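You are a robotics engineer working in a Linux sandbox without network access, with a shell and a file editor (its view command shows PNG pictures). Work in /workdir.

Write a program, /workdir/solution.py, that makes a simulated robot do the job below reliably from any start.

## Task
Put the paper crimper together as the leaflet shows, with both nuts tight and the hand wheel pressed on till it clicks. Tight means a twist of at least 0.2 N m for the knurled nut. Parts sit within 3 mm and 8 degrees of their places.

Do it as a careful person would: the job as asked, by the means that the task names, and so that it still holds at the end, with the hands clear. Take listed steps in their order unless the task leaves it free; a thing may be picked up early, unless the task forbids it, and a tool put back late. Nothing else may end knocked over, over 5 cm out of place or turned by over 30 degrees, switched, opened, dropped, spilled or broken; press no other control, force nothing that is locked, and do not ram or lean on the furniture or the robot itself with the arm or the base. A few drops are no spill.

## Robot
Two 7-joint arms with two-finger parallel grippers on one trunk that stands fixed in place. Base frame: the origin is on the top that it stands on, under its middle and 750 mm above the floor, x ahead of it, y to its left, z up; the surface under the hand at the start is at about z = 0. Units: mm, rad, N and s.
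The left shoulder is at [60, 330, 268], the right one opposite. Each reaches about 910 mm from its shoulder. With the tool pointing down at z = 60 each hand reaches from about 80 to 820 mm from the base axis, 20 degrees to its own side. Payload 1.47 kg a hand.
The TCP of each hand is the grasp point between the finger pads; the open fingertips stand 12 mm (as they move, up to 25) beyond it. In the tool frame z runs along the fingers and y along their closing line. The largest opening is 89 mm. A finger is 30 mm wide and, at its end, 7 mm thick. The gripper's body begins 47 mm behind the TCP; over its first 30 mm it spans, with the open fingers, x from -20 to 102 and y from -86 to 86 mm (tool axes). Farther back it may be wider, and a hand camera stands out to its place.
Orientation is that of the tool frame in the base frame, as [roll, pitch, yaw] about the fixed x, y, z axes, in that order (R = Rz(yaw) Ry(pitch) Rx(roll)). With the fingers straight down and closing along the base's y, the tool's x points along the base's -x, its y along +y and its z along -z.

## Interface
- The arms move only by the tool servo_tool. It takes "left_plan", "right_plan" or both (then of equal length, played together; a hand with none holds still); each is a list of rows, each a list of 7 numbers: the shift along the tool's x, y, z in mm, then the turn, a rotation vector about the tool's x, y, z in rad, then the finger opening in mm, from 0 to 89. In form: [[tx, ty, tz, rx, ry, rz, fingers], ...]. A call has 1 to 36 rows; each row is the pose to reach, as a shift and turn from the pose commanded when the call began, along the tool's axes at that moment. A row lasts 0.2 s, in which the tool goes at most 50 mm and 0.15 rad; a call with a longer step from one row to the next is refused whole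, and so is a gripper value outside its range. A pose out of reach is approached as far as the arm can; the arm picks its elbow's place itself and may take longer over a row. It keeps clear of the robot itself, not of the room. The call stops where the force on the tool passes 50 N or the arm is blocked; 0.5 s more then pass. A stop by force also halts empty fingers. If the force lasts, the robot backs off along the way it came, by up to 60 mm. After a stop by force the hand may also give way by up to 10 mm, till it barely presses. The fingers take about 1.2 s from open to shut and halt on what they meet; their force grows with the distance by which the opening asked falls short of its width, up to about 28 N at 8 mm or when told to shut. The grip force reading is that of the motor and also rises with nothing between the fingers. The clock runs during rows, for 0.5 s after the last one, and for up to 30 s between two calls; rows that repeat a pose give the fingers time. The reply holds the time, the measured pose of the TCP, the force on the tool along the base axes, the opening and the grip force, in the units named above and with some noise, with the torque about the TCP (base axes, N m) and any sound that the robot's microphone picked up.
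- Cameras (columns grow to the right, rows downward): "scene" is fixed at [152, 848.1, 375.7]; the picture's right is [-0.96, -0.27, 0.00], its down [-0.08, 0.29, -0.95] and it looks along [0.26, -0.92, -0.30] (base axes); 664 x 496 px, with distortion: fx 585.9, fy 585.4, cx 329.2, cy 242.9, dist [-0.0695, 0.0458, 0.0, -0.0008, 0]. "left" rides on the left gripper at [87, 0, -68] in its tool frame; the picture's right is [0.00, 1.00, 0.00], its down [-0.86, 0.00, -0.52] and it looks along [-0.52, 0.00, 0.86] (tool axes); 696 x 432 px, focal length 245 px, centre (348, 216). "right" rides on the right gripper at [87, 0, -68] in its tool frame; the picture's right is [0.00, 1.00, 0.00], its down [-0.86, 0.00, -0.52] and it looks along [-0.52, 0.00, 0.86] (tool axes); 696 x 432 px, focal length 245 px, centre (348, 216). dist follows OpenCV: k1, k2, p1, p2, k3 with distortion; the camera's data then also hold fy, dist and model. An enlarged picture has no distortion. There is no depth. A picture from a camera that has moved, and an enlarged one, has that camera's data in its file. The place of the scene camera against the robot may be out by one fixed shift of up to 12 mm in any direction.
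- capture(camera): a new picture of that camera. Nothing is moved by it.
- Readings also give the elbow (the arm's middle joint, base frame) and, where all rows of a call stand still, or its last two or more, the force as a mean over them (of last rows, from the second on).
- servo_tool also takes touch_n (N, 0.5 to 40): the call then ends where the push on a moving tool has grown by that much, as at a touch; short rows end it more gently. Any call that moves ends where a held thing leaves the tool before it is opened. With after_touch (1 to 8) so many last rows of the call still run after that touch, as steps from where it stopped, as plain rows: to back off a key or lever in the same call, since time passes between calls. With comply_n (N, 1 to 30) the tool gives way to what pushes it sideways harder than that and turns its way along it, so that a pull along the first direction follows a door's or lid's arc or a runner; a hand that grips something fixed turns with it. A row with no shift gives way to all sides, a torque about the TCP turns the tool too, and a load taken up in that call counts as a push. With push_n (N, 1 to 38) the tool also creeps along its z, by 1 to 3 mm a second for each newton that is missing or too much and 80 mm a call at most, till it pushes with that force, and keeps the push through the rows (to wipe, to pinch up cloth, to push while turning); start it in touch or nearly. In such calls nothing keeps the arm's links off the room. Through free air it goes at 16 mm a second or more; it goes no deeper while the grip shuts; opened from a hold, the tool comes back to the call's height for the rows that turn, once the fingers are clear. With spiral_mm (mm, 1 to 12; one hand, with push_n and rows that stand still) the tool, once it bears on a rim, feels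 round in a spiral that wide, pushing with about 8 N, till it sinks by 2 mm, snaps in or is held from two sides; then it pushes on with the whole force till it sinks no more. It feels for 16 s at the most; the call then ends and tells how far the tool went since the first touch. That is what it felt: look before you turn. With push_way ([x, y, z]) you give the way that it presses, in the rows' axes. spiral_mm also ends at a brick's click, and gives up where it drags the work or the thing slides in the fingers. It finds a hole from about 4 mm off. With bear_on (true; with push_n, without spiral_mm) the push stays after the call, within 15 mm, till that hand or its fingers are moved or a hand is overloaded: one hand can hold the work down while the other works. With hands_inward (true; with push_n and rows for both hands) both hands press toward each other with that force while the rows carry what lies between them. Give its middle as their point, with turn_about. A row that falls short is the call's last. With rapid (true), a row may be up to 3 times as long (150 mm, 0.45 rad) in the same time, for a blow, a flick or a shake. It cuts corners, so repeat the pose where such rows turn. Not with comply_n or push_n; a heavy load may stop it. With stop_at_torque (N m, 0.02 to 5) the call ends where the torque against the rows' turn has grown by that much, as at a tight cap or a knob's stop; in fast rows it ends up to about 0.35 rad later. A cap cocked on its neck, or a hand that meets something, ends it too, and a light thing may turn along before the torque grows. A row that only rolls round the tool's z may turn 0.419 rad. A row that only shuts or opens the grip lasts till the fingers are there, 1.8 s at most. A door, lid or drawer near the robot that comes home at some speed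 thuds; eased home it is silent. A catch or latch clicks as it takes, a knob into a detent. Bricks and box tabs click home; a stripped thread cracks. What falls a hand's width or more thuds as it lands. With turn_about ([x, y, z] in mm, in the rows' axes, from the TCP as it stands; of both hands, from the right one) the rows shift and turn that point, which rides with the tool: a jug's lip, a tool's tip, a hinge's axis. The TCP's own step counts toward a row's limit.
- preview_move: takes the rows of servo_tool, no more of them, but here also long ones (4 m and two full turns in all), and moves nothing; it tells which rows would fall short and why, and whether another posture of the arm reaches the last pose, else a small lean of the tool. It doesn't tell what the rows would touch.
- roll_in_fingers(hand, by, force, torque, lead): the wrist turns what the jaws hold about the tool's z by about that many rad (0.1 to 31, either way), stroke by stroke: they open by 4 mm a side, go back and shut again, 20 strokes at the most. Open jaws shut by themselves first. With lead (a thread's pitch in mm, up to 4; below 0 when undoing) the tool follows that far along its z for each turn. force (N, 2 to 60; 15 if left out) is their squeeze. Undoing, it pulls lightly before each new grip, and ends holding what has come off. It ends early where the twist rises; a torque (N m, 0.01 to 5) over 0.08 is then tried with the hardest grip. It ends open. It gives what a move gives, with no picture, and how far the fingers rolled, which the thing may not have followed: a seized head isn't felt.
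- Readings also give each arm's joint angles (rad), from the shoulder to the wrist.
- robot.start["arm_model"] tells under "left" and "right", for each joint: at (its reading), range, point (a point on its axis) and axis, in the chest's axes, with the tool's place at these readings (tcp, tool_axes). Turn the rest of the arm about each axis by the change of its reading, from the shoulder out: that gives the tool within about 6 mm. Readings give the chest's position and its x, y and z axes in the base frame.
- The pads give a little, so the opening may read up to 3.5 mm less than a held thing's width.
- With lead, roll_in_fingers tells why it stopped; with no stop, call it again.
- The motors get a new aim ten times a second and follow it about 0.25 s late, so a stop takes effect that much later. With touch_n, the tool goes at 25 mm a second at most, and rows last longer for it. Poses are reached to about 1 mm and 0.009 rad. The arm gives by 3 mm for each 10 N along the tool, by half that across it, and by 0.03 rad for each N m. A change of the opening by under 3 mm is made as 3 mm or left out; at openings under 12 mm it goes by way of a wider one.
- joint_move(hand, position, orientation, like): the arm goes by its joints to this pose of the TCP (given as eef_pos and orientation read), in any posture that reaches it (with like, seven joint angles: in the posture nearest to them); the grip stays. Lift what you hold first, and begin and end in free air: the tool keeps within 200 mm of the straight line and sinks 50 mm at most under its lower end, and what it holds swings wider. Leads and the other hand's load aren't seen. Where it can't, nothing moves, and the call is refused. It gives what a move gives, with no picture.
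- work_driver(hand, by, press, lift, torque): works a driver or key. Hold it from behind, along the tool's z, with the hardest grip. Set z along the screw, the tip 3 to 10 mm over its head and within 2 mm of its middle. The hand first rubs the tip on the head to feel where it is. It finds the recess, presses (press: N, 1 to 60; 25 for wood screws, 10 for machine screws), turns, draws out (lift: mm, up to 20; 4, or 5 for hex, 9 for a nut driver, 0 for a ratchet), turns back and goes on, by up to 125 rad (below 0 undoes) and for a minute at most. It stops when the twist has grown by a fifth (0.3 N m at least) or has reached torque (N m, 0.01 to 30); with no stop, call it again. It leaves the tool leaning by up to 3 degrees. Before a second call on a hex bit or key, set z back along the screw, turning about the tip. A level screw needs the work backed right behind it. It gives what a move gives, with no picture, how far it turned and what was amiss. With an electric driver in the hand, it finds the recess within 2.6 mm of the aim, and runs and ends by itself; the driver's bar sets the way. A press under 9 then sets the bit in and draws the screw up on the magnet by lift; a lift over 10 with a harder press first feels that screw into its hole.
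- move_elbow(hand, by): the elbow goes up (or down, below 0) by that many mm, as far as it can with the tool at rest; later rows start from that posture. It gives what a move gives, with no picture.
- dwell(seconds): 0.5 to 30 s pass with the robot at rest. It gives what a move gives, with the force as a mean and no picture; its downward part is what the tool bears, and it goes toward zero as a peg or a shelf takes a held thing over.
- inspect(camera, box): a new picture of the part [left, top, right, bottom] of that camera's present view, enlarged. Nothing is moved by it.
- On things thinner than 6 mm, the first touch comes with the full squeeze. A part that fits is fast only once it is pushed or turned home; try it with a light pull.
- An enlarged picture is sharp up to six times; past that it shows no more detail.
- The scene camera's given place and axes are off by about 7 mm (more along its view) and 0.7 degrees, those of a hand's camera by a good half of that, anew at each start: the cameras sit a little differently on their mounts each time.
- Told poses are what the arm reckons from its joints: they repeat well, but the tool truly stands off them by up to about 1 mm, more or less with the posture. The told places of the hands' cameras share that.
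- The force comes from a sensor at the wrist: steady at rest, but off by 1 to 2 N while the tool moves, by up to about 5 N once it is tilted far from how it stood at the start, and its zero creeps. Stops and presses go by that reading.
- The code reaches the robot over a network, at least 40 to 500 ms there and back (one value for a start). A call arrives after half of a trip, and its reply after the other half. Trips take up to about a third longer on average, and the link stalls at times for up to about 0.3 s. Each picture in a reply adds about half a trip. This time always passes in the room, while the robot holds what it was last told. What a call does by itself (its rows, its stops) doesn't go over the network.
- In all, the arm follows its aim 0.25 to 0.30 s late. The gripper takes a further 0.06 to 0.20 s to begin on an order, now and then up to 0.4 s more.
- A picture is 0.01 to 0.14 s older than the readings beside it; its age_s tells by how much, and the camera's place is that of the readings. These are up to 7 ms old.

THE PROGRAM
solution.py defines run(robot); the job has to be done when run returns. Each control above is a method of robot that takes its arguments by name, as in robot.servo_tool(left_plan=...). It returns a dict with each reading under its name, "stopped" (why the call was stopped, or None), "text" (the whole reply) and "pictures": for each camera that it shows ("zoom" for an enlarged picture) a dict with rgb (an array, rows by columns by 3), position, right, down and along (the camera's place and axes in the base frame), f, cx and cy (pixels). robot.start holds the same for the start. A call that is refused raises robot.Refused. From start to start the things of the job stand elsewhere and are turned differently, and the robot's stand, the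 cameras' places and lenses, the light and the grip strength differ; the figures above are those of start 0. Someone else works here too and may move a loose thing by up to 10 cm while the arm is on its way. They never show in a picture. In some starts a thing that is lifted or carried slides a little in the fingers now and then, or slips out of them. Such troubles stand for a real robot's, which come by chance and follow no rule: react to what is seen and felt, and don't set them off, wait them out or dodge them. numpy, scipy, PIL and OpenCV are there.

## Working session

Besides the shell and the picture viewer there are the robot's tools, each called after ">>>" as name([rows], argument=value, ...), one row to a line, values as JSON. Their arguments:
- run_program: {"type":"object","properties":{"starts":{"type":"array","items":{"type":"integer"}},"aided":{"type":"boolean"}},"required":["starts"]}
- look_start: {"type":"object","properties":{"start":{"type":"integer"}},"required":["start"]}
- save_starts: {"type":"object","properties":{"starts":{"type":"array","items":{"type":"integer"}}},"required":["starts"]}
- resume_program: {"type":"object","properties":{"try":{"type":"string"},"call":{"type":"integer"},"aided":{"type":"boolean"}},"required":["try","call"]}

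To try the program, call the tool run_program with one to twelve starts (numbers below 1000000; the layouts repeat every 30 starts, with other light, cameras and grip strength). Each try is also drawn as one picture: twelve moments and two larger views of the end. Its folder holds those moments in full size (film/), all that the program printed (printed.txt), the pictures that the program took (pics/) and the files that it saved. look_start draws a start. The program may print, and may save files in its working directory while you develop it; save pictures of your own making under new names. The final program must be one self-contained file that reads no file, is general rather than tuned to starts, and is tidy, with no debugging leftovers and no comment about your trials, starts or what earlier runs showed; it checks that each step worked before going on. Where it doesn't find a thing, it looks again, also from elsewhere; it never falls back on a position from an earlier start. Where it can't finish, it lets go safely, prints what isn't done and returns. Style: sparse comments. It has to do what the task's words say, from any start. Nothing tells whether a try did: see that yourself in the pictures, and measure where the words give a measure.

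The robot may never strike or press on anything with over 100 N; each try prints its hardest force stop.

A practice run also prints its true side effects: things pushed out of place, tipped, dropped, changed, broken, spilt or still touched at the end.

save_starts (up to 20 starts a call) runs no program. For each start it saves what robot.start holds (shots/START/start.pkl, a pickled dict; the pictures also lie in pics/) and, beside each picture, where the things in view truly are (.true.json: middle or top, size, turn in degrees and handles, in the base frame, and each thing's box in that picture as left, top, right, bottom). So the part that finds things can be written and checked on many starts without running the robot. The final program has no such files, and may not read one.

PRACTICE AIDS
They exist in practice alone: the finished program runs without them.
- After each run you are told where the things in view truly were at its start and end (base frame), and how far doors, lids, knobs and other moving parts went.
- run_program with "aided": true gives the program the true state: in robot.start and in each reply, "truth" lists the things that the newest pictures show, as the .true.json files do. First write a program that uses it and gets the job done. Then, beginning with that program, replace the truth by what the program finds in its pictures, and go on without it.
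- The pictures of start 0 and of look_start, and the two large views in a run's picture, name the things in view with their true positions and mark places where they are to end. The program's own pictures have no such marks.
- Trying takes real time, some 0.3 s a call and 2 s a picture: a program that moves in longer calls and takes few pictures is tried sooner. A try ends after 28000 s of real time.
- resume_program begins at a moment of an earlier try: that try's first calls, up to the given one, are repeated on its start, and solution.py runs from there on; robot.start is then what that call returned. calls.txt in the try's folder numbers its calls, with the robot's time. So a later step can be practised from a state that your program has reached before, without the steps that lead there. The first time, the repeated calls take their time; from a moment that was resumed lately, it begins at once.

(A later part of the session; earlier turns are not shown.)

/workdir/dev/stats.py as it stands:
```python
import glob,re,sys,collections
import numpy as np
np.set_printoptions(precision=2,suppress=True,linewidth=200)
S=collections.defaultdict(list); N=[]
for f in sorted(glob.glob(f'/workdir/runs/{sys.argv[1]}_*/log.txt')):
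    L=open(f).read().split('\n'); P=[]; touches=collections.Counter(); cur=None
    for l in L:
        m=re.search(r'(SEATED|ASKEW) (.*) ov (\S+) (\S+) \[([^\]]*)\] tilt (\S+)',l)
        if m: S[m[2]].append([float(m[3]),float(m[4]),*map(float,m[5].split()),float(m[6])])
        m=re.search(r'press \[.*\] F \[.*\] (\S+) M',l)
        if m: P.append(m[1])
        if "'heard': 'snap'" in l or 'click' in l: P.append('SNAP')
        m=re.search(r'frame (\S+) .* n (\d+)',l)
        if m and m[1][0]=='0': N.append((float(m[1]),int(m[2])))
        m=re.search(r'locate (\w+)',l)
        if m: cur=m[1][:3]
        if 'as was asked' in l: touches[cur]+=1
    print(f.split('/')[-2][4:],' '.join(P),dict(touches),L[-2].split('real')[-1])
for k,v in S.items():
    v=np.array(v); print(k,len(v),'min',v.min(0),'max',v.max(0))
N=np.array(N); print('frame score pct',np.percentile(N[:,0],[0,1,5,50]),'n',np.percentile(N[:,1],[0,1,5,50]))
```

>>> run_program(starts=[83,86,78,87,89,90,91,92,93,94,95,96])

```text
start 83: the program ran to its end; ended at 1078 s after 558 calls; force stops 0; side effects: none; picture: runs/036_start83/film.png
truly, at the start (base frame, mm): crimper frame middle [218.0, 4.0, 70.0], turned -18.0 degrees; bearing block middle [353.0, -286.0, 22.0], turned -82.0 degrees; pressure block middle [396.0, -331.0, 13.0], turned -88.0 degrees; bearing block middle [337.0, -148.0, 22.0], turned 8.0 degrees; pressure block middle [302.0, -289.0, 22.0], turned -119.0 degrees; drive roller middle [216.0, 291.0, 23.0], turned 175.0 degrees; top roller middle [307.0, 294.0, 23.0], turned 175.0 degrees; bridge plate middle [206.0, -280.0, 23.0], turned 78.0 degrees; knurled nut middle [297.0, -393.0, 19.0], turned 89.0 degrees; knurled nut middle [360.0, -404.0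, 19.0], turned -45.0 degrees; hand wheel middle [193.0, 174.0, 22.0], turned 73.0 degrees; glue nozzle middle [480.0, -345.0, 169.0], turned to 120.0 degrees (shut 0.0, open 120.0); glue bottle collar middle [480.0, -345.0, 150.0], turned -128.0 degrees; glue bottle middle [480.0, -345.0, 78.0], turned -128.0 degrees; parts board middle [276.0, -260.0, 5.0], turned -97.0 degrees; narrow three-petal cone middle [429.0, 14.0, 27.0], its own corners [[403.0, 43.0, 2.0], [417.0, -24.0, 2.0], [454.0, -14.0, 2.0], [460.0, 41.0, 1.0]], 67% lying open
truly, at the end (base frame, mm): crimper frame middle [218.0, 4.0, 70.0], turned -18.0 degrees; bearing block middle [265.0, -10.0, 27.0], turned -18.0 degrees; pressure block middle [170.0, 19.0, 97.0], turned -18.0 degrees; bearing block middle [170.0, 20.0, 27.0], turned -17.0 degrees; pressure block middle [265.0, -11.0, 97.0], turned -18.0 degrees; drive roller middle [227.0, 2.0, 48.0], turned 73.0 degrees; top roller middle [217.0, 5.0, 76.0], turned -107.0 degrees; bridge plate middle [219.0, 5.0, 125.0], turned -18.0 degrees; knurled nut middle [271.0, 6.0, 130.0], turned 66.0 degrees; knurled nut middle [165.0, 3.0, 130.0], turned -70.0 degrees; hand wheel middle [291.0, -18.0, 48.0], turned -107.0 degrees; rose bouquet middle [427.0, -811.0, 145.0], turned -90.0 degrees; bird house ornament middle [509.0, -607.0, 138.0], turned -144.0 degrees; sixty second key middle [207.0, -589.0, 99.0], slid to -0.0 (shut 0.0, open 2.0); thirty second key middle [207.0, -559.0, 99.0], slid to -0.0 (shut 0.0, open 2.0); small banana bunch middle [637.0, -790.0, 231.0], turned 6.0 degrees
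truly, parts that move: glue nozzle turns from 0 (shut) to 120 (open) degrees: 120 at the start, 120 to 120 on the way, 120 at the end; sixty second key slides from 0 (shut) to 2 (open) mm: -0 at the start, -0 to -0 on the way, -0 at the end; thirty second key slides from 0 (shut) to 2 (open) mm: -0 at the start, -0 to -0 on the way, -0 at the end
The crimper is together.

start 86: the program ran to its end; ended at 989 s after 584 calls; force stops 0; side effects: none; picture: runs/036_start86/film.png
truly, at the start (base frame, mm): crimper frame middle [233.0, -2.0, 70.0], turned -79.0 degrees; bearing block middle [281.0, -237.0, 22.0], turned 32.0 degrees; pressure block middle [356.0, -266.0, 22.0], turned 137.0 degrees; bearing block middle [307.0, -405.0, 22.0], turned 11.0 degrees; pressure block middle [186.0, -312.0, 22.0], turned -40.0 degrees; drive roller middle [214.0, 298.0, 23.0], turned -177.0 degrees; top roller middle [304.0, 314.0, 23.0], turned -177.0 degrees; bridge plate middle [219.0, -138.0, 23.0], turned 176.0 degrees; knurled nut middle [251.0, -289.0, 19.0], turned 127.0 degrees; knurled nut middle [311.0, -347.0, 19.0], turned 23.0 degrees; hand wheel middle [361.0, 195.0, 22.0], turned -42.0 degrees; glue nozzle middle [480.0, -345.0, 169.0], turned to 120.0 degrees (shut 0.0, open 120.0); glue bottle collar middle [480.0, -345.0, 150.0], turned -128.0 degrees; wide three-petal cone middle [432.0, 96.0, 18.0], its own corners [[397.0, 130.0, 16.0], [405.0, 57.0, 9.0], [423.0, 57.0, 30.0], [458.0, 102.0, 3.0]], 49% lying open; narrow three-petal cone middle [429.0, 14.0, 27.0], its own corners [[403.0, 43.0, 2.0], [417.0, -24.0, 2.0], [454.0, -14.0, 2.0], [460.0, 41.0, 1.0]], 67% lying open; glue bottle middle [480.0, -345.0, 78.0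], turned -128.0 degrees
truly, at the end (base frame, mm): crimper frame middle [233.0, -2.0, 70.0], turned -79.0 degrees; bearing block middle [223.0, 47.0, 27.0], turned 102.0 degrees; pressure block middle [243.0, -51.0, 97.0], turned 101.0 degrees; bearing block middle [243.0, -52.0, 27.0], turned -79.0 degrees; pressure block middle [223.0, 47.0, 97.0], turned -79.0 degrees; drive roller middle [230.0, 7.0, 48.0], turned -169.0 degrees; top roller middle [234.0, -3.0, 76.0], turned -169.0 degrees; bridge plate middle [233.0, -3.0, 125.0], turned 101.0 degrees; knurled nut middle [259.0, -48.0, 130.0], turned 108.0 degrees; knurled nut middle [206.0, 44.0, 130.0], turned 2.0 degrees; hand wheel middle [217.0, 73.0, 48.0], turned -169.0 degrees; rose bouquet middle [427.0, -811.0, 145.0], turned -90.0 degrees; bird house ornament middle [509.0, -607.0, 138.0], turned -144.0 degrees; sixty second key middle [207.0, -589.0, 99.0], slid to -0.0 (shut 0.0, open 2.0); thirty second key middle [207.0, -559.0, 99.0], slid to -0.0 (shut 0.0, open 2.0); small banana bunch middle [637.0, -790.0, 231.0], turned 6.0 degrees
truly, parts that move: glue nozzle turns from 0 (shut) to 120 (open) degrees: 120 at the start, 120 to 120 on the way, 120 at the end; sixty second key slides from 0 (shut) to 2 (open) mm: -0 at the start, -0 to -0 on the way, -0 at the end; thirty second key slides from 0 (shut) to 2 (open) mm: -0 at the start, -0 to -0 on the way, -0 at the end
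The crimper is together.

start 78: the program ran to its end; ended at 1661 s after 1009 calls; force stops 0; side effects: none; picture: runs/036_start78/film.png
truly, at the start (base frame, mm): crimper frame middle [242.0, -22.0, 70.0], turned -92.0 degrees; bearing block middle [264.0, -116.0, 10.0], turned 164.0 degrees; pressure block middle [250.0, -205.0, 22.0], turned -94.0 degrees; bearing block middle [391.0, -420.0, 13.0], turned 60.0 degrees; pressure block middle [185.0, -157.0, 22.0], turned -160.0 degrees; drive roller middle [210.0, 304.0, 23.0], turned -177.0 degrees; top roller middle [300.0, 320.0, 23.0], turned -177.0 degrees; bridge plate middle [183.0, -347.0, 23.0], turned 100.0 degrees; knurled nut middle [295.0, -126.0, 12.0], turned -132.0 degrees; knurled nut middle [286.0, -327.0, 19.0], turned -42.0 degrees; hand wheel middle [223.0, 182.0, 22.0], turned -2.0 degrees; wide three-petal cone middle [432.0, 96.0, 18.0], its own corners [[397.0, 130.0, 16.0], [405.0, 57.0, 9.0], [423.0, 57.0, 30.0], [458.0, 102.0, 3.0]], 49% lying open; glue nozzle middle [480.0, -345.0, 169.0], turned to 120.0 degrees (shut 0.0, open 120.0); glue bottle collar middle [480.0, -345.0, 150.0], turned -128.0 degrees; flattened three-petal cone middle [509.0, 186.0, 12.0], its own corners [[501.0, 207.0, 1.0], [474.0, 158.0, 0.0], [560.0, 142.0, 5.0], [505.0, 208.0, 3.0]], 62% lying open; narrow three-petal cone middle [429.0, 14.0, 27.0], its own corners [[403.0, 43.0, 2.0], [417.0, -24.0, 2.0], [454.0, -14.0, 2.0], [460.0, 41.0, 1.0]], 67% lying open
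truly, at the end (base frame, mm): crimper frame middle [242.0, -22.0, 70.0], turned -92.0 degrees; bearing block middle [244.0, 28.0, 27.0], turned -93.0 degrees; bearing block middle [240.0, -73.0, 27.0], turned -92.0 degrees; pressure block middle [244.0, 27.0, 97.0], turned -92.0 degrees; drive roller middle [242.0, -13.0, 48.0], turned 178.0 degrees; top roller middle [242.0, -24.0, 76.0], turned 178.0 degrees; bridge plate middle [242.0, -22.0, 125.0], turned 88.0 degrees; knurled nut middle [257.0, -73.0, 130.0], turned -113.0 degrees; knurled nut middle [227.0, 29.0, 130.0], turned 20.0 degrees; hand wheel middle [245.0, 55.0, 48.0], turned 178.0 degrees; rose bouquet middle [427.0, -811.0, 145.0], turned -90.0 degrees; bird house ornament middle [509.0, -607.0, 138.0], turned -144.0 degrees; sixty second key middle [207.0, -589.0, 99.0], slid to -0.0 (shut 0.0, open 2.0); thirty second key middle [207.0, -559.0, 99.0], slid to -0.0 (shut 0.0, open 2.0); small banana bunch middle [637.0, -790.0, 231.0], turned 6.0 degrees; faceted vase middle [428.0, -812.0, 86.0], turned -90.0 degrees
truly, parts that move: glue nozzle turns from 0 (shut) to 120 (open) degrees: 120 at the start, 120 to 120 on the way, 120 at the end; sixty second key slides from 0 (shut) to 2 (open) mm: -0 at the start, -0 to -0 on the way, -0 at the end; thirty second key slides from 0 (shut) to 2 (open) mm: -0 at the start, -0 to -0 on the way, -0 at the end
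bearing block: it slipped out of the fingers
bearing block: it slipped out of the fingers
bridge plate: the bridge plate sits badly in the fingers
bridge plate: it slipped out of the fingers
nut: it slipped out of the fingers
hand wheel: it slipped out of the fingers
hand wheel: it is not seen on its seat
The crimper is together.

start 87: the program ran to its end; ended at 1332 s after 768 calls; force stops 0; side effects: none; picture: runs/036_start87/film.png
truly, at the start (base frame, mm): crimper frame middle [210.0, -33.0, 70.0], turned 179.0 degrees; bearing block middle [377.0, -135.0, 22.0], turned -9.0 degrees; pressure block middle [404.0, -427.0, 10.0], turned -15.0 degrees; bearing block middle [321.0, -408.0, 22.0], turned -90.0 degrees; pressure block middle [368.0, -261.0, 22.0], turned 140.0 degrees; drive roller middle [205.0, 277.0, 23.0], turned -174.0 degrees; top roller middle [294.0, 298.0, 23.0], turned -174.0 degrees; bridge plate middle [259.0, -331.0, 23.0], turned 92.0 degrees; knurled nut middle [305.0, -201.0, 19.0], turned -1.0 degrees; knurled nut middle [193.0, -359.0, 19.0], turned -23.0 degrees; hand wheel middle [243.0, 131.0, 22.0], turned 64.0 degrees; rose bouquet middle [427.0, -811.0, 145.0], turned -90.0 degrees; sixty second key middle [207.0, -589.0, 99.0], slid to -0.0 (shut 0.0, open 2.0); thirty second key middle [207.0, -559.0, 99.0], slid to -0.0 (shut 0.0, open 2.0); nail lamp middle [249.0, -564.0, 50.0], turned -90.0 degrees; narrow three-petal cone middle [429.0, 14.0, 27.0], its own corners [[403.0, 43.0, 2.0], [417.0, -24.0, 2.0], [454.0, -14.0, 2.0], [460.0, 41.0, 1.0]], 67% lying open
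truly, at the end (base frame, mm): crimper frame middle [210.0, -33.0, 70.0], turned 179.0 degrees; bearing block middle [160.0, -33.0, 27.0], turned -1.0 degrees; bearing block middle [260.0, -34.0, 27.0], turned -1.0 degrees; drive roller middle [220.0, -33.0, 48.0], turned 89.0 degrees; top roller middle [208.0, -34.0, 76.0], turned 89.0 degrees; knurled nut middle [22.0, -71.0, 10.0], turned -56.0 degrees; hand wheel middle [243.0, 131.0, 22.0], turned 64.0 degrees; rose bouquet middle [427.0, -811.0, 145.0], turned -90.0 degrees; bird house ornament middle [509.0, -607.0, 138.0], turned -144.0 degrees; sixty second key middle [207.0, -589.0, 99.0], slid to -0.0 (shut 0.0, open 2.0); thirty second key middle [207.0, -559.0, 99.0], slid to -0.0 (shut 0.0, open 2.0); faceted vase middle [428.0, -812.0, 86.0], turned -90.0 degrees; oval sign middle [500.0, -595.0, 91.0], turned -144.0 degrees; nail lamp middle [249.0, -564.0, 50.0], turned -90.0 degrees; medium banana bunch middle [663.0, -754.0, 165.0], turned 87.0 degrees; large banana bunch middle [624.0, -840.0, 144.0], turned -103.0 degrees
truly, parts that move: sixty second key slides from 0 (shut) to 2 (open) mm: -0 at the start, -0 to -0 on the way, -0 at the end; thirty second key slides from 0 (shut) to 2 (open) mm: -0 at the start, -0 to -0 on the way, -0 at the end; glue nozzle turns from 0 (shut) to 120 (open) degrees: 120 at the start, 120 to 120 on the way, 120 at the end
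bearing block: it slipped out of the fingers
nut: it slipped out of the fingers
nut: it is not on its stud
Stopped: no nut lies where it can be taken. Not fitted: nut, hand wheel

start 89: the program ran to its end; ended at 1774 s after 1077 calls; force stops 0; side effects: crimp nut0 on the floor; picture: runs/036_start89/film.png
truly, at the start (base frame, mm): crimper frame middle [300.0, 2.0, 70.0], turned 69.0 degrees; bearing block middle [358.0, -370.0, 22.0], turned 128.0 degrees; pressure block middle [306.0, -287.0, 22.0], turned -93.0 degrees; bearing block middle [325.0, -129.0, 22.0], turned 165.0 degrees; pressure block middle [217.0, -373.0, 22.0], turned -11.0 degrees; drive roller middle [211.0, 315.0, 23.0], turned 177.0 degrees; top roller middle [301.0, 321.0, 23.0], turned 177.0 degrees; bridge plate middle [190.0, -208.0, 23.0], turned 74.0 degrees; knurled nut middle [370.0, -160.0, 10.0], turned -175.0 degrees; knurled nut middle [264.0, -390.0, 19.0], turned -74.0 degrees; hand wheel middle [233.0, 125.0, 14.0], turned -104.0 degrees; glue nozzle middle [480.0, -345.0, 169.0], turned to 120.0 degrees (shut 0.0, open 120.0); glue bottle collar middle [480.0, -345.0, 150.0], turned -128.0 degrees; glue bottle middle [480.0, -345.0, 78.0], turned -128.0 degrees; wide three-petal cone middle [432.0, 96.0, 18.0], its own corners [[397.0, 130.0, 16.0], [405.0, 57.0, 9.0], [423.0, 57.0, 30.0], [458.0, 102.0, 3.0]], 49% lying open; narrow three-petal cone middle [429.0, 14.0, 27.0], its own corners [[403.0, 43.0, 2.0], [417.0, -24.0, 2.0], [454.0, -14.0, 2.0], [460.0, 41.0, 1.0]], 67% lying open
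truly, at the end (base frame, mm): crimper frame middle [300.0, 2.0, 70.0], turned 69.0 degrees; bearing block middle [283.0, -44.0, 27.0], turned -111.0 degrees; pressure block middle [318.0, 49.0, 97.0], turned -110.0 degrees; bearing block middle [317.0, 49.0, 27.0], turned -110.0 degrees; drive roller middle [303.0, 13.0, 48.0], turned 159.0 degrees; top roller middle [301.0, 3.0, 76.0], turned 159.0 degrees; bridge plate middle [299.0, 2.0, 125.0], turned 69.0 degrees; knurled nut middle [298.0, -51.0, 130.0], turned -98.0 degrees; hand wheel middle [233.0, 125.0, 14.0], turned -104.0 degrees; rose bouquet middle [427.0, -811.0, 145.0], turned -90.0 degrees; bird house ornament middle [509.0, -607.0, 138.0], turned -144.0 degrees; sixty second key middle [207.0, -589.0, 99.0], slid to -0.0 (shut 0.0, open 2.0); thirty second key middle [207.0, -559.0, 99.0], slid to -0.0 (shut 0.0, open 2.0); small banana bunch middle [637.0, -790.0, 231.0], turned 6.0 degrees; faceted vase middle [428.0, -812.0, 86.0], turned -90.0 degrees; oval sign middle [500.0, -595.0, 91.0], turned -144.0 degrees
truly, parts that move: glue nozzle turns from 0 (shut) to 120 (open) degrees: 120 at the start, 120 to 120 on the way, 120 at the end; sixty second key slides from 0 (shut) to 2 (open) mm: -0 at the start, -0 to -0 on the way, -0 at the end; thirty second key slides from 0 (shut) to 2 (open) mm: -0 at the start, -0 to -0 on the way, -0 at the end
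bearing block: it slipped out of the fingers
bearing block: it slipped out of the fingers
bearing block: it slipped out of the fingers
bearing block: it is not seen on its seat
pressure block: it is no longer where it was
pressure block: it slipped out of the fingers
pressure block: it is not seen on its seat
nut: it slipped out of the fingers
Stopped: no nut lies where it can be taken. Not fitted: nut, hand wheel

start 90: the program ran to its end; ended at 1584 s after 907 calls; force stops 0; side effects: none; picture: runs/036_start90/film.png
truly, at the start (base frame, mm): crimper frame middle [259.0, -33.0, 70.0], turned -172.0 degrees; bearing block middle [284.0, -110.0, 13.0], turned -12.0 degrees; pressure block middle [285.0, -253.0, 22.0], turned -172.0 degrees; bearing block middle [303.0, -317.0, 22.0], turned -120.0 degrees; pressure block middle [214.0, -420.0, 22.0], turned -132.0 degrees; drive roller middle [193.0, 291.0, 23.0], turned 178.0 degrees; top roller middle [283.0, 299.0, 23.0], turned 178.0 degrees; bridge plate middle [188.0, -277.0, 23.0], turned -97.0 degrees; knurled nut middle [417.0, -299.0, 10.0], turned -124.0 degrees; knurled nut middle [326.0, -225.0, 19.0], turned -115.0 degrees; hand wheel middle [315.0, 158.0, 22.0], turned 60.0 degrees; glue nozzle middle [480.0, -345.0, 169.0], turned to 120.0 degrees (shut 0.0, open 120.0); glue bottle collar middle [480.0, -345.0, 150.0], turned -128.0 degrees; wide three-petal cone middle [432.0, 96.0, 18.0], its own corners [[397.0, 130.0, 16.0], [405.0, 57.0, 9.0], [423.0, 57.0, 30.0], [458.0, 102.0, 3.0]], 49% lying open; narrow three-petal cone middle [429.0, 14.0, 27.0], its own corners [[403.0, 43.0, 2.0], [417.0, -24.0, 2.0], [454.0, -14.0, 2.0], [460.0, 41.0, 1.0]], 67%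 lying open; glue bottle middle [480.0, -345.0, 78.0], turned -128.0 degrees
truly, at the end (base frame, mm): crimper frame middle [257.0, -32.0, 70.0], turned -172.0 degrees; bearing block middle [207.0, -39.0, 27.0], turned -172.0 degrees; pressure block middle [208.0, -38.0, 97.0], turned -172.0 degrees; bearing block middle [306.0, -25.0, 27.0], turned -171.0 degrees; pressure block middle [306.0, -25.0, 97.0], turned -172.0 degrees; drive roller middle [266.0, -30.0, 48.0], turned 98.0 degrees; top roller middle [257.0, -31.0, 76.0], turned 98.0 degrees; bridge plate middle [256.0, -32.0, 125.0], turned -172.0 degrees; knurled nut middle [210.0, -56.0, 130.0], turned -176.0 degrees; knurled nut middle [304.0, -8.0, 130.0], turned -135.0 degrees; hand wheel middle [333.0, -21.0, 48.0], turned 98.0 degrees; rose bouquet middle [427.0, -811.0, 145.0], turned -90.0 degrees; bird house ornament middle [509.0, -607.0, 138.0], turned -144.0 degrees; sixty second key middle [207.0, -589.0, 99.0], slid to -0.0 (shut 0.0, open 2.0); thirty second key middle [207.0, -559.0, 99.0], slid to -0.0 (shut 0.0, open 2.0); small banana bunch middle [637.0, -790.0, 231.0], turned 6.0 degrees
truly, parts that move: glue nozzle turns from 0 (shut) to 120 (open) degrees: 120 at the start, 120 to 120 on the way, 120 at the end; thirty second key slides from 0 (shut) to 2 (open) mm: -0 at the start, -0 to -0 on the way, -0 at the end; sixty second key slides from 0 (shut) to 2 (open) mm: -0 at the start, -0 to -0 on the way, -0 at the end
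bearing block: the left hand fell short
bearing block: it does not go in
bearing block: it does not go in
pressure block: the fingers did not close on it
The crimper is together.

start 91: the program ran to its end; ended at 1369 s after 709 calls; force stops 0; side effects: none; picture: runs/036_start91/film.png
truly, at the start (base frame, mm): crimper frame middle [228.0, -21.0, 70.0], turned 40.0 degrees; bearing block middle [273.0, -346.0, 22.0], turned 7.0 degrees; pressure block middle [347.0, -305.0, 22.0], turned 86.0 degrees; bearing block middle [388.0, -380.0, 10.0], turned -19.0 degrees; pressure block middle [343.0, -170.0, 22.0], turned -140.0 degrees; drive roller middle [201.0, 311.0, 23.0], turned 175.0 degrees; top roller middle [291.0, 315.0, 23.0], turned 175.0 degrees; bridge plate middle [192.0, -234.0, 23.0], turned 40.0 degrees; knurled nut middle [218.0, -399.0, 19.0], turned -154.0 degrees; knurled nut middle [354.0, -426.0, 19.0], turned -178.0 degrees; hand wheel middle [298.0, 147.0, 22.0], turned 47.0 degrees; glue nozzle middle [480.0, -345.0, 169.0], turned to 120.0 degrees (shut 0.0, open 120.0); glue bottle collar middle [480.0, -345.0, 150.0], turned -128.0 degrees; glue bottle middle [480.0, -345.0, 78.0], turned -128.0 degrees; narrow three-petal cone middle [429.0, 14.0, 27.0], its own corners [[403.0, 43.0, 2.0], [417.0, -24.0, 2.0], [454.0, -14.0, 2.0], [460.0, 41.0, 1.0]], 67% lying open; wide three-petal cone middle [432.0, 96.0, 18.0], its own corners [[397.0, 130.0, 16.0], [405.0, 57.0, 9.0], [423.0, 57.0, 30.0], [458.0, 102.0, 3.0]], 49% lying open
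truly, at the end (base frame, mm): crimper frame middle [225.0, -20.0, 70.0], turned 38.0 degrees; bearing block middle [265.0, 11.0, 27.0], turned 38.0 degrees; pressure block middle [185.0, -51.0, 97.0], turned 38.0 degrees; bearing block middle [185.0, -51.0, 27.0], turned -143.0 degrees; pressure block middle [264.0, 10.0, 97.0], turned -142.0 degrees; drive roller middle [217.0, -26.0, 48.0], turned -52.0 degrees; top roller middle [224.0, -20.0, 76.0], turned 128.0 degrees; bridge plate middle [225.0, -21.0, 125.0], turned 37.0 degrees; knurled nut middle [196.0, -64.0, 130.0], turned -169.0 degrees; knurled nut middle [254.0, 24.0, 130.0], turned 155.0 degrees; hand wheel middle [164.0, -67.0, 48.0], turned 128.0 degrees; rose bouquet middle [427.0, -811.0, 145.0], turned -90.0 degrees; bird house ornament middle [509.0, -607.0, 138.0], turned -144.0 degrees; sixty second key middle [207.0, -589.0, 99.0], slid to -0.0 (shut 0.0, open 2.0); thirty second key middle [207.0, -559.0, 99.0], slid to -0.0 (shut 0.0, open 2.0); small banana bunch middle [637.0, -790.0, 231.0], turned 6.0 degrees
truly, parts that move: glue nozzle turns from 0 (shut) to 120 (open) degrees: 120 at the start, 120 to 120 on the way, 120 at the end; thirty second key slides from 0 (shut) to 2 (open) mm: -0 at the start, -0 to -0 on the way, -0 at the end; sixty second key slides from 0 (shut) to 2 (open) mm: -0 at the start, -0 to -0 on the way, -0 at the end
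bearing block: it is no longer where it was
bridge plate: it slipped out of the fingers
The crimper is together.

start 92: the program ran to its end; ended at 1152 s after 656 calls; force stops 0; side effects: none; picture: runs/036_start92/film.png
truly, at the start (base frame, mm): crimper frame middle [225.0, -3.0, 70.0], turned 98.0 degrees; bearing block middle [335.0, -212.0, 22.0], turned 141.0 degrees; pressure block middle [292.0, -144.0, 22.0], turned -64.0 degrees; bearing block middle [358.0, -419.0, 22.0], turned 160.0 degrees; pressure block middle [285.0, -375.0, 22.0], turned -149.0 degrees; drive roller middle [184.0, 304.0, 23.0], turned 179.0 degrees; top roller middle [274.0, 313.0, 23.0], turned 179.0 degrees; bridge plate middle [189.0, -227.0, 23.0], turned 160.0 degrees; knurled nut middle [186.0, -371.0, 19.0], turned -8.0 degrees; knurled nut middle [189.0, -420.0, 19.0], turned 166.0 degrees; hand wheel middle [293.0, 190.0, 22.0], turned -19.0 degrees; glue nozzle middle [480.0, -345.0, 169.0], turned to 120.0 degrees (shut 0.0, open 120.0); glue bottle collar middle [480.0, -345.0, 150.0], turned -128.0 degrees; glue bottle middle [480.0, -345.0, 78.0], turned -128.0 degrees; narrow three-petal cone middle [429.0, 14.0, 27.0], its own corners [[403.0, 43.0, 2.0], [417.0, -24.0, 2.0], [454.0, -14.0, 2.0], [460.0, 41.0, 1.0]], 67% lying open; wide three-petal cone middle [432.0, 96.0, 18.0], its own corners [[397.0, 130.0, 16.0], [405.0, 57.0, 9.0], [423.0, 57.0, 30.0], [458.0, 102.0, 3.0]], 49% lying open
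truly, at the end (base frame, mm): crimper frame middle [225.0, -3.0, 70.0], turned 98.0 degrees; bearing block middle [218.0, 47.0, 27.0], turned 98.0 degrees; pressure block middle [233.0, -52.0, 97.0], turned -81.0 degrees; bearing block middle [233.0, -52.0, 27.0], turned 99.0 degrees; pressure block middle [218.0, 47.0, 97.0], turned -81.0 degrees; drive roller middle [227.0, -12.0, 48.0], turned 9.0 degrees; top roller middle [225.0, -1.0, 76.0], turned -172.0 degrees; bridge plate middle [225.0, -2.0, 125.0], turned 98.0 degrees; knurled nut middle [249.0, -50.0, 130.0], turned -26.0 degrees; knurled nut middle [201.0, 44.0, 130.0], turned 147.0 degrees; hand wheel middle [237.0, -79.0, 48.0], turned 9.0 degrees; rose bouquet middle [427.0, -811.0, 145.0], turned -90.0 degrees; bird house ornament middle [509.0, -607.0, 138.0], turned -144.0 degrees; sixty second key middle [207.0, -589.0, 99.0], slid to -0.0 (shut 0.0, open 2.0); thirty second key middle [207.0, -559.0, 99.0], slid to -0.0 (shut 0.0, open 2.0); faceted vase middle [428.0, -812.0, 86.0], turned -90.0 degrees
truly, parts that move: glue nozzle turns from 0 (shut) to 120 (open) degrees: 120 at the start, 120 to 120 on the way, 120 at the end; thirty second key slides from 0 (shut) to 2 (open) mm: -0 at the start, -0 to -0 on the way, -0 at the end; sixty second key slides from 0 (shut) to 2 (open) mm: -0 at the start, -0 to -0 on the way, -0 at the end
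hand wheel: the left hand fell short
The crimper is together.

start 93: the program ran to its end; ended at 989 s after 561 calls; force stops 0; side effects: none; picture: runs/036_start93/film.png
truly, at the start (base frame, mm): crimper frame middle [280.0, 13.0, 70.0], turned 103.0 degrees; bearing block middle [352.0, -169.0, 22.0], turned -166.0 degrees; pressure block middle [195.0, -364.0, 22.0], turned 24.0 degrees; bearing block middle [360.0, -391.0, 22.0], turned -48.0 degrees; pressure block middle [261.0, -421.0, 22.0], turned -7.0 degrees; drive roller middle [212.0, 323.0, 23.0], turned -177.0 degrees; top roller middle [301.0, 338.0, 23.0], turned -177.0 degrees; bridge plate middle [190.0, -259.0, 23.0], turned -89.0 degrees; knurled nut middle [349.0, -231.0, 19.0], turned 30.0 degrees; knurled nut middle [360.0, -280.0, 19.0], turned -15.0 degrees; hand wheel middle [348.0, 221.0, 22.0], turned -25.0 degrees; glue nozzle middle [480.0, -345.0, 169.0], turned to 120.0 degrees (shut 0.0, open 120.0); glue bottle collar middle [480.0, -345.0, 150.0], turned -128.0 degrees; glue bottle middle [480.0, -345.0, 78.0], turned -128.0 degrees; paper bud middle [520.0, -169.0, 4.0], its own corners [[504.0, -158.0, 5.0], [502.0, -172.0, 5.0], [535.0, -175.0, 2.0], [536.0, -171.0, 2.0]], 100% lying open; narrow three-petal cone middle [429.0, 14.0, 27.0], its own corners [[403.0, 43.0, 2.0], [417.0, -24.0, 2.0], [454.0, -14.0, 2.0], [460.0, 41.0, 1.0]], 67% lying open
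truly, at the end (base frame, mm): crimper frame middle [279.0, 13.0, 70.0], turned 103.0 degrees; bearing block middle [268.0, 62.0, 27.0], turned -77.0 degrees; pressure block middle [268.0, 62.0, 97.0], turned 103.0 degrees; bearing block middle [291.0, -36.0, 27.0], turned -77.0 degrees; pressure block middle [290.0, -36.0, 97.0], turned -77.0 degrees; drive roller middle [281.0, 4.0, 48.0], turned 13.0 degrees; top roller middle [279.0, 14.0, 76.0], turned -167.0 degrees; bridge plate middle [278.0, 14.0, 125.0], turned -77.0 degrees; knurled nut middle [307.0, -32.0, 130.0], turned 8.0 degrees; knurled nut middle [251.0, 58.0, 130.0], turned -34.0 degrees; hand wheel middle [296.0, -62.0, 48.0], turned 13.0 degrees; rose bouquet middle [427.0, -811.0, 145.0], turned -90.0 degrees; bird house ornament middle [509.0, -607.0, 138.0], turned -144.0 degrees; sixty second key middle [207.0, -589.0, 99.0], slid to -0.0 (shut 0.0, open 2.0); thirty second key middle [207.0, -559.0, 99.0], slid to -0.0 (shut 0.0, open 2.0); small banana bunch middle [637.0, -790.0, 231.0], turned 6.0 degrees
truly, parts that move: glue nozzle turns from 0 (shut) to 120 (open) degrees: 120 at the start, 120 to 120 on the way, 120 at the end; thirty second key slides from 0 (shut) to 2 (open) mm: -0 at the start, -0 to -0 on the way, -0 at the end; sixty second key slides from 0 (shut) to 2 (open) mm: -0 at the start, -0 to -0 on the way, -0 at the end
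The crimper is together.

start 94: the program ran to its end; ended at 1017 s after 576 calls; force stops 0; side effects: none; picture: runs/036_start94/film.png
truly, at the start (base frame, mm): crimper frame middle [315.0, 27.0, 70.0], turned -77.0 degrees; bearing block middle [381.0, -276.0, 10.0], turned -123.0 degrees; pressure block middle [294.0, -217.0, 22.0], turned 151.0 degrees; pressure block middle [344.0, -314.0, 22.0], turned 12.0 degrees; drive roller middle [204.0, 316.0, 23.0], turned -171.0 degrees; top roller middle [291.0, 340.0, 23.0], turned -171.0 degrees; bridge plate middle [343.0, -148.0, 23.0], turned -174.0 degrees; knurled nut middle [268.0, -423.0, 19.0], turned -165.0 degrees; knurled nut middle [345.0, -397.0, 19.0], turned 66.0 degrees; hand wheel middle [354.0, 230.0, 22.0], turned -31.0 degrees; glue nozzle middle [480.0, -345.0, 169.0], turned to 120.0 degrees (shut 0.0, open 120.0); glue bottle collar middle [480.0, -345.0, 150.0], turned -128.0 degrees; glue bottle middle [480.0, -345.0, 78.0], turned -128.0 degrees; wide three-petal cone middle [432.0, 96.0, 18.0], its own corners [[397.0, 130.0, 16.0], [405.0, 57.0, 9.0], [423.0, 57.0, 30.0], [458.0, 102.0, 3.0]], 49% lying open; parts board middle [262.0, -285.0, 5.0], turned -90.0 degrees; paper bud middle [520.0, -169.0, 4.0], its own corners [[504.0, -158.0, 5.0], [502.0, -172.0, 5.0], [535.0, -175.0, 2.0], [536.0, -171.0, 2.0]], 100% lying open
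truly, at the end (base frame, mm): crimper frame middle [315.0, 27.0, 70.0], turned -77.0 degrees; pressure block middle [326.0, -22.0, 97.0], turned 103.0 degrees; bearing block middle [303.0, 76.0, 27.0], turned -77.0 degrees; pressure block middle [304.0, 75.0, 97.0], turned -77.0 degrees; drive roller middle [313.0, 36.0, 48.0], turned 13.0 degrees; top roller middle [316.0, 25.0, 76.0], turned -167.0 degrees; bridge plate middle [315.0, 26.0, 125.0], turned 103.0 degrees; knurled nut middle [287.0, 72.0, 130.0], turned 167.0 degrees; knurled nut middle [343.0, -18.0, 130.0], turned 37.0 degrees; hand wheel middle [298.0, 102.0, 48.0], turned -167.0 degrees; rose bouquet middle [427.0, -811.0, 145.0], turned -90.0 degrees; bird house ornament middle [509.0, -607.0, 138.0], turned -144.0 degrees; sixty second key middle [207.0, -589.0, 99.0], slid to -0.0 (shut 0.0, open 2.0); thirty second key middle [207.0, -559.0, 99.0], slid to -0.0 (shut 0.0, open 2.0); small banana bunch middle [637.0, -790.0, 231.0], turned 6.0 degrees; faceted vase middle [428.0, -812.0, 86.0], turned -90.0 degrees
truly, parts that move: glue nozzle turns from 0 (shut) to 120 (open) degrees: 120 at the start, 120 to 120 on the way, 120 at the end; sixty second key slides from 0 (shut) to 2 (open) mm: -0 at the start, -0 to -0 on the way, -0 at the end; thirty second key slides from 0 (shut) to 2 (open) mm: -0 at the start, -0 to -0 on the way, -0 at the end
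The crimper is together.

start 95: the program ran to its end; ended at 1475 s after 683 calls; force stops 0; side effects: none; picture: runs/036_start95/film.png
truly, at the start (base frame, mm): crimper frame middle [260.0, -38.0, 70.0], turned -26.0 degrees; bearing block middle [309.0, -272.0, 22.0], turned 124.0 degrees; pressure block middle [199.0, -327.0, 22.0], turned -177.0 degrees; bearing block middle [391.0, -381.0, 10.0], turned -122.0 degrees; pressure block middle [280.0, -418.0, 22.0], turned 119.0 degrees; drive roller middle [208.0, 297.0, 23.0], turned -176.0 degrees; top roller middle [297.0, 315.0, 23.0], turned -176.0 degrees; bridge plate middle [240.0, -215.0, 23.0], turned -88.0 degrees; knurled nut middle [250.0, -311.0, 19.0], turned 76.0 degrees; knurled nut middle [232.0, -394.0, 19.0], turned 38.0 degrees; hand wheel middle [332.0, 184.0, 22.0], turned -109.0 degrees; sixty second key middle [207.0, -589.0, 99.0], slid to -0.0 (shut 0.0, open 2.0); rose bouquet middle [427.0, -811.0, 145.0], turned -90.0 degrees; narrow three-petal cone middle [429.0, 14.0, 27.0], its own corners [[403.0, 43.0, 2.0], [417.0, -24.0, 2.0], [454.0, -14.0, 2.0], [460.0, 41.0, 1.0]], 67% lying open; thirty second key middle [207.0, -559.0, 99.0], slid to -0.0 (shut 0.0, open 2.0); wide two-petal cone middle [496.0, -36.0, 11.0], its own corners [[466.0, -28.0, 23.0], [486.0, -63.0, 1.0], [497.0, -70.0, 15.0], [514.0, -21.0, 4.0]], 47% lying open
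truly, at the end (base frame, mm): crimper frame middle [260.0, -38.0, 70.0], turned -26.0 degrees; bearing block middle [214.0, -16.0, 27.0], turned 154.0 degrees; pressure block middle [305.0, -60.0, 97.0], turned 154.0 degrees; bearing block middle [305.0, -60.0, 27.0], turned 154.0 degrees; pressure block middle [214.0, -16.0, 97.0], turned 154.0 degrees; drive roller middle [268.0, -42.0, 48.0], turned 64.0 degrees; top roller middle [258.0, -38.0, 76.0], turned -116.0 degrees; bridge plate middle [261.0, -38.0, 125.0], turned -26.0 degrees; knurled nut middle [207.0, -32.0, 130.0], turned 56.0 degrees; knurled nut middle [312.0, -45.0, 130.0], turned 18.0 degrees; hand wheel middle [329.0, -71.0, 48.0], turned -120.0 degrees; rose bouquet middle [427.0, -811.0, 145.0], turned -90.0 degrees; bird house ornament middle [509.0, -607.0, 138.0], turned -144.0 degrees; sixty second key middle [207.0, -589.0, 99.0], slid to -0.0 (shut 0.0, open 2.0); thirty second key middle [207.0, -559.0, 99.0], slid to -0.0 (shut 0.0, open 2.0); small banana bunch middle [637.0, -790.0, 231.0], turned 6.0 degrees
truly, parts that move: sixty second key slides from 0 (shut) to 2 (open) mm: -0 at the start, -0 to -0 on the way, -0 at the end; thirty second key slides from 0 (shut) to 2 (open) mm: -0 at the start, -0 to -0 on the way, -0 at the end; glue nozzle turns from 0 (shut) to 120 (open) degrees: 120 at the start, 120 to 120 on the way, 120 at the end
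bearing block: it is no longer where it was
The crimper is together.

start 96: the program ran to its end; ended at 1178 s after 609 calls; force stops 0; side effects: none; picture: runs/036_start96/film.png
truly, at the start (base frame, mm): crimper frame middle [259.0, -7.0, 70.0], turned -74.0 degrees; bearing block middle [274.0, -343.0, 22.0], turned -16.0 degrees; pressure block middle [354.0, -282.0, 22.0], turned -82.0 degrees; bearing block middle [384.0, -375.0, 10.0], turned 108.0 degrees; pressure block middle [208.0, -395.0, 22.0], turned -28.0 degrees; drive roller middle [210.0, 314.0, 23.0], turned -172.0 degrees; top roller middle [297.0, 337.0, 23.0], turned -172.0 degrees; bridge plate middle [240.0, -215.0, 23.0], turned -88.0 degrees; knurled nut middle [325.0, -420.0, 19.0], turned 50.0 degrees; knurled nut middle [188.0, -343.0, 19.0], turned 131.0 degrees; hand wheel middle [196.0, 170.0, 22.0], turned 113.0 degrees; glue nozzle middle [480.0, -345.0, 169.0], turned to 120.0 degrees (shut 0.0, open 120.0); wide three-petal cone middle [432.0, 96.0, 18.0], its own corners [[397.0, 130.0, 16.0], [405.0, 57.0, 9.0], [423.0, 57.0, 30.0], [458.0, 102.0, 3.0]], 49% lying open; glue bottle collar middle [480.0, -345.0, 150.0], turned -128.0 degrees; narrow three-petal cone middle [429.0, 14.0, 27.0], its own corners [[403.0, 43.0, 2.0], [417.0, -24.0, 2.0], [454.0, -14.0, 2.0], [460.0, 41.0, 1.0]], 67% lying open; flattened three-petal cone middle [509.0, 186.0, 12.0], its own corners [[501.0, 207.0, 1.0], [474.0, 158.0, 0.0], [560.0, 142.0, 5.0], [505.0, 208.0, 3.0]], 62% lying open
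truly, at the end (base frame, mm): crimper frame middle [259.0, -7.0, 70.0], turned -74.0 degrees; bearing block middle [246.0, 42.0, 27.0], turned -74.0 degrees; pressure block middle [273.0, -56.0, 97.0], turned -74.0 degrees; bearing block middle [273.0, -56.0, 27.0], turned 106.0 degrees; pressure block middle [246.0, 41.0, 97.0], turned -74.0 degrees; drive roller middle [261.0, -16.0, 48.0], turned 16.0 degrees; top roller middle [259.0, -6.0, 76.0], turned -164.0 degrees; bridge plate middle [259.0, -8.0, 125.0], turned -74.0 degrees; knurled nut middle [229.0, 36.0, 130.0], turned 25.0 degrees; knurled nut middle [289.0, -51.0, 130.0], turned 114.0 degrees; hand wheel middle [279.0, -81.0, 48.0], turned -164.0 degrees; rose bouquet middle [427.0, -811.0, 145.0], turned -90.0 degrees; bird house ornament middle [509.0, -607.0, 138.0], turned -144.0 degrees; sixty second key middle [207.0, -589.0, 99.0], slid to -0.0 (shut 0.0, open 2.0); thirty second key middle [207.0, -559.0, 99.0], slid to -0.0 (shut 0.0, open 2.0); small banana bunch middle [637.0, -790.0, 231.0], turned 6.0 degrees
truly, parts that move: glue nozzle turns from 0 (shut) to 120 (open) degrees: 120 at the start, 120 to 120 on the way, 120 at the end; sixty second key slides from 0 (shut) to 2 (open) mm: -0 at the start, -0 to -0 on the way, -0 at the end; thirty second key slides from 0 (shut) to 2 (open) mm: -0 at the start, -0 to -0 on the way, -0 at the end
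bearing block: it is no longer where it was
The crimper is together.
```

```bash
cd /workdir && python dev/stats.py 036 && grep -n '>>>' runs/036_start87/log.txt runs/036_start89/log.txt runs/036_start90/log.txt runs/036_start78/log.txt | cut -c1-200
```

```text
start78 3.8 7.6 10.3 13.0 18.8 21.2 23.0 SNAP 10.4 {'pre': 1, 'bri': 1, 'han': 13}  2603 cpu 145 grip 27.7
start83 2.8 5.5 7.7 9.4 14.4 17.1 20.8 SNAP 14.7 {}  1697 cpu 83 grip 28.6
start86 3.8 10.6 17.5 20.6 24.5 SNAP 1.4 {'bea': 7, 'pre': 4, 'han': 4}  1630 cpu 83 grip 27.9
start87  {}  2080 cpu 154 grip 28.6
start89  {'bea': 8}  2739 cpu 160 grip 28.7
start90 4.4 6.5 8.6 11.8 15.8 17.3 20.8 SNAP 15.8 {'bea': 21}  2455 cpu 129 grip 28.5
start91 1.6 3.8 6.4 8.9 11.4 15.4 18.0 SNAP 14.6 {'bea': 1, 'top': 1, 'nut': 2}  2048 cpu 123 grip 28.8
start92 0.9 3.8 5.6 9.8 11.4 15.5 SNAP 9.4 {'top': 1, 'han': 5}  1913 cpu 94 grip 28.8
start93 1.4 0.9 4.5 6.9 9.2 12.5 16.4 18.6 SNAP 13.8 {'bea': 4}  1593 cpu 86 grip 28.6
start94 7.0 10.9 13.2 16.5 19.8 SNAP 7.8 {'pre': 1}  1686 cpu 92 grip 28.9
start95 4.6 6.6 10.0 12.7 16.2 18.8 SNAP 13.0 {'bea': 2}  2142 cpu 116 grip 28.8
start96 3.4 5.6 9.4 11.3 16.0 SNAP 7.7 {}  1797 cpu 92 grip 28.7
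bearing block 24 min [ 0.56  0.73 -1.   -0.4  -1.9   0.  ] max [0.92 0.87 0.6  0.4  0.4  0.01]
drive roller 12 min [ 0.77  0.74 -1.3  -0.7  -0.5   0.  ] max [ 0.96  0.82  1.    0.6  -0.1   0.01]
top roller 13 min [ 0.72  0.78 -1.8  -0.7  -2.    0.  ] max [ 0.89  0.85  2.3   0.4  -1.1   0.01]
pressure block 24 min [ 0.7   0.75 -0.6  -0.6  -1.5   0.  ] max [ 0.96  0.87  0.5   0.3  -0.2   0.01]
bridge plate 12 min [ 0.96  0.63 -1.7  -0.8  -0.4   0.  ] max [0.99 0.81 0.8  0.9  0.9  0.01]
nut 22 min [ 0.68  0.52 -0.7  -0.5  -0.7   0.  ] max [0.74 0.7  0.4  0.3  0.7  0.01]
hand wheel 10 min [ 0.62  0.54 -0.4  -0.9  -2.2   0.  ] max [0.93 0.75 0.7  0.6  2.8  0.01]
frame score pct [0.43 0.48 0.53 0.67] n [ 81.    98.21 164.25 370.  ]
runs/036_start87/log.txt:19:>>> bearing block: it slipped out of the fingers
runs/036_start87/log.txt:124:>>> nut: it slipped out of the fingers
runs/036_start87/log.txt:129:>>> nut: it is not on its stud
runs/036_start87/log.txt:149:>>> Stopped: no nut lies where it can be taken. Not fitted: nut, hand wheel
runs/036_start89/log.txt:7:>>> bearing block: it slipped out of the fingers
runs/036_start89/log.txt:32:>>> bearing block: it slipped out of the fingers
runs/036_start89/log.txt:40:>>> bearing block: it slipped out of the fingers
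runs/036_start89/log.txt:53:>>> bearing block: it is not seen on its seat
runs/036_start89/log.txt:104:>>> pressure block: it is no longer where it was
runs/036_start89/log.txt:112:>>> pressure block: it slipped out of the fingers
runs/036_start89/log.txt:123:>>> pressure block: it is not seen on its seat
runs/036_start89/log.txt:168:>>> nut: it slipped out of the fingers
runs/036_start89/log.txt:202:>>> Stopped: no nut lies where it can be taken. Not fitted: nut, hand wheel
runs/036_start90/log.txt:22:>>> bearing block: the left hand fell short
runs/036_start90/log.txt:49:>>> bearing block: it does not go in
runs/036_start90/log.txt:75:>>> bearing block: it does not go in
runs/036_start90/log.txt:139:>>> pressure block: the fingers did not close on it
runs/036_start90/log.txt:236:>>> The crimper is together.
runs/036_start78/log.txt:22:>>> bearing block: it slipped out of the fingers
runs/036_start78/log.txt:28:>>> bearing block: it slipped out of the fingers
runs/036_start78/log.txt:101:>>> bridge plate: the bridge plate sits badly in the fingers
runs/036_start78/log.txt:110:>>> bridge plate: it slipped out of the fingers
runs/036_start78/log.txt:128:>>> nut: it slipped out of the fingers
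runs/036_start78/log.txt:183:>>> hand wheel: it slipped out of the fingers
runs/036_start78/log.txt:194:>>> hand wheel: it is not seen on its seat
runs/036_start78/log.txt:233:>>> The crimper is together.
```

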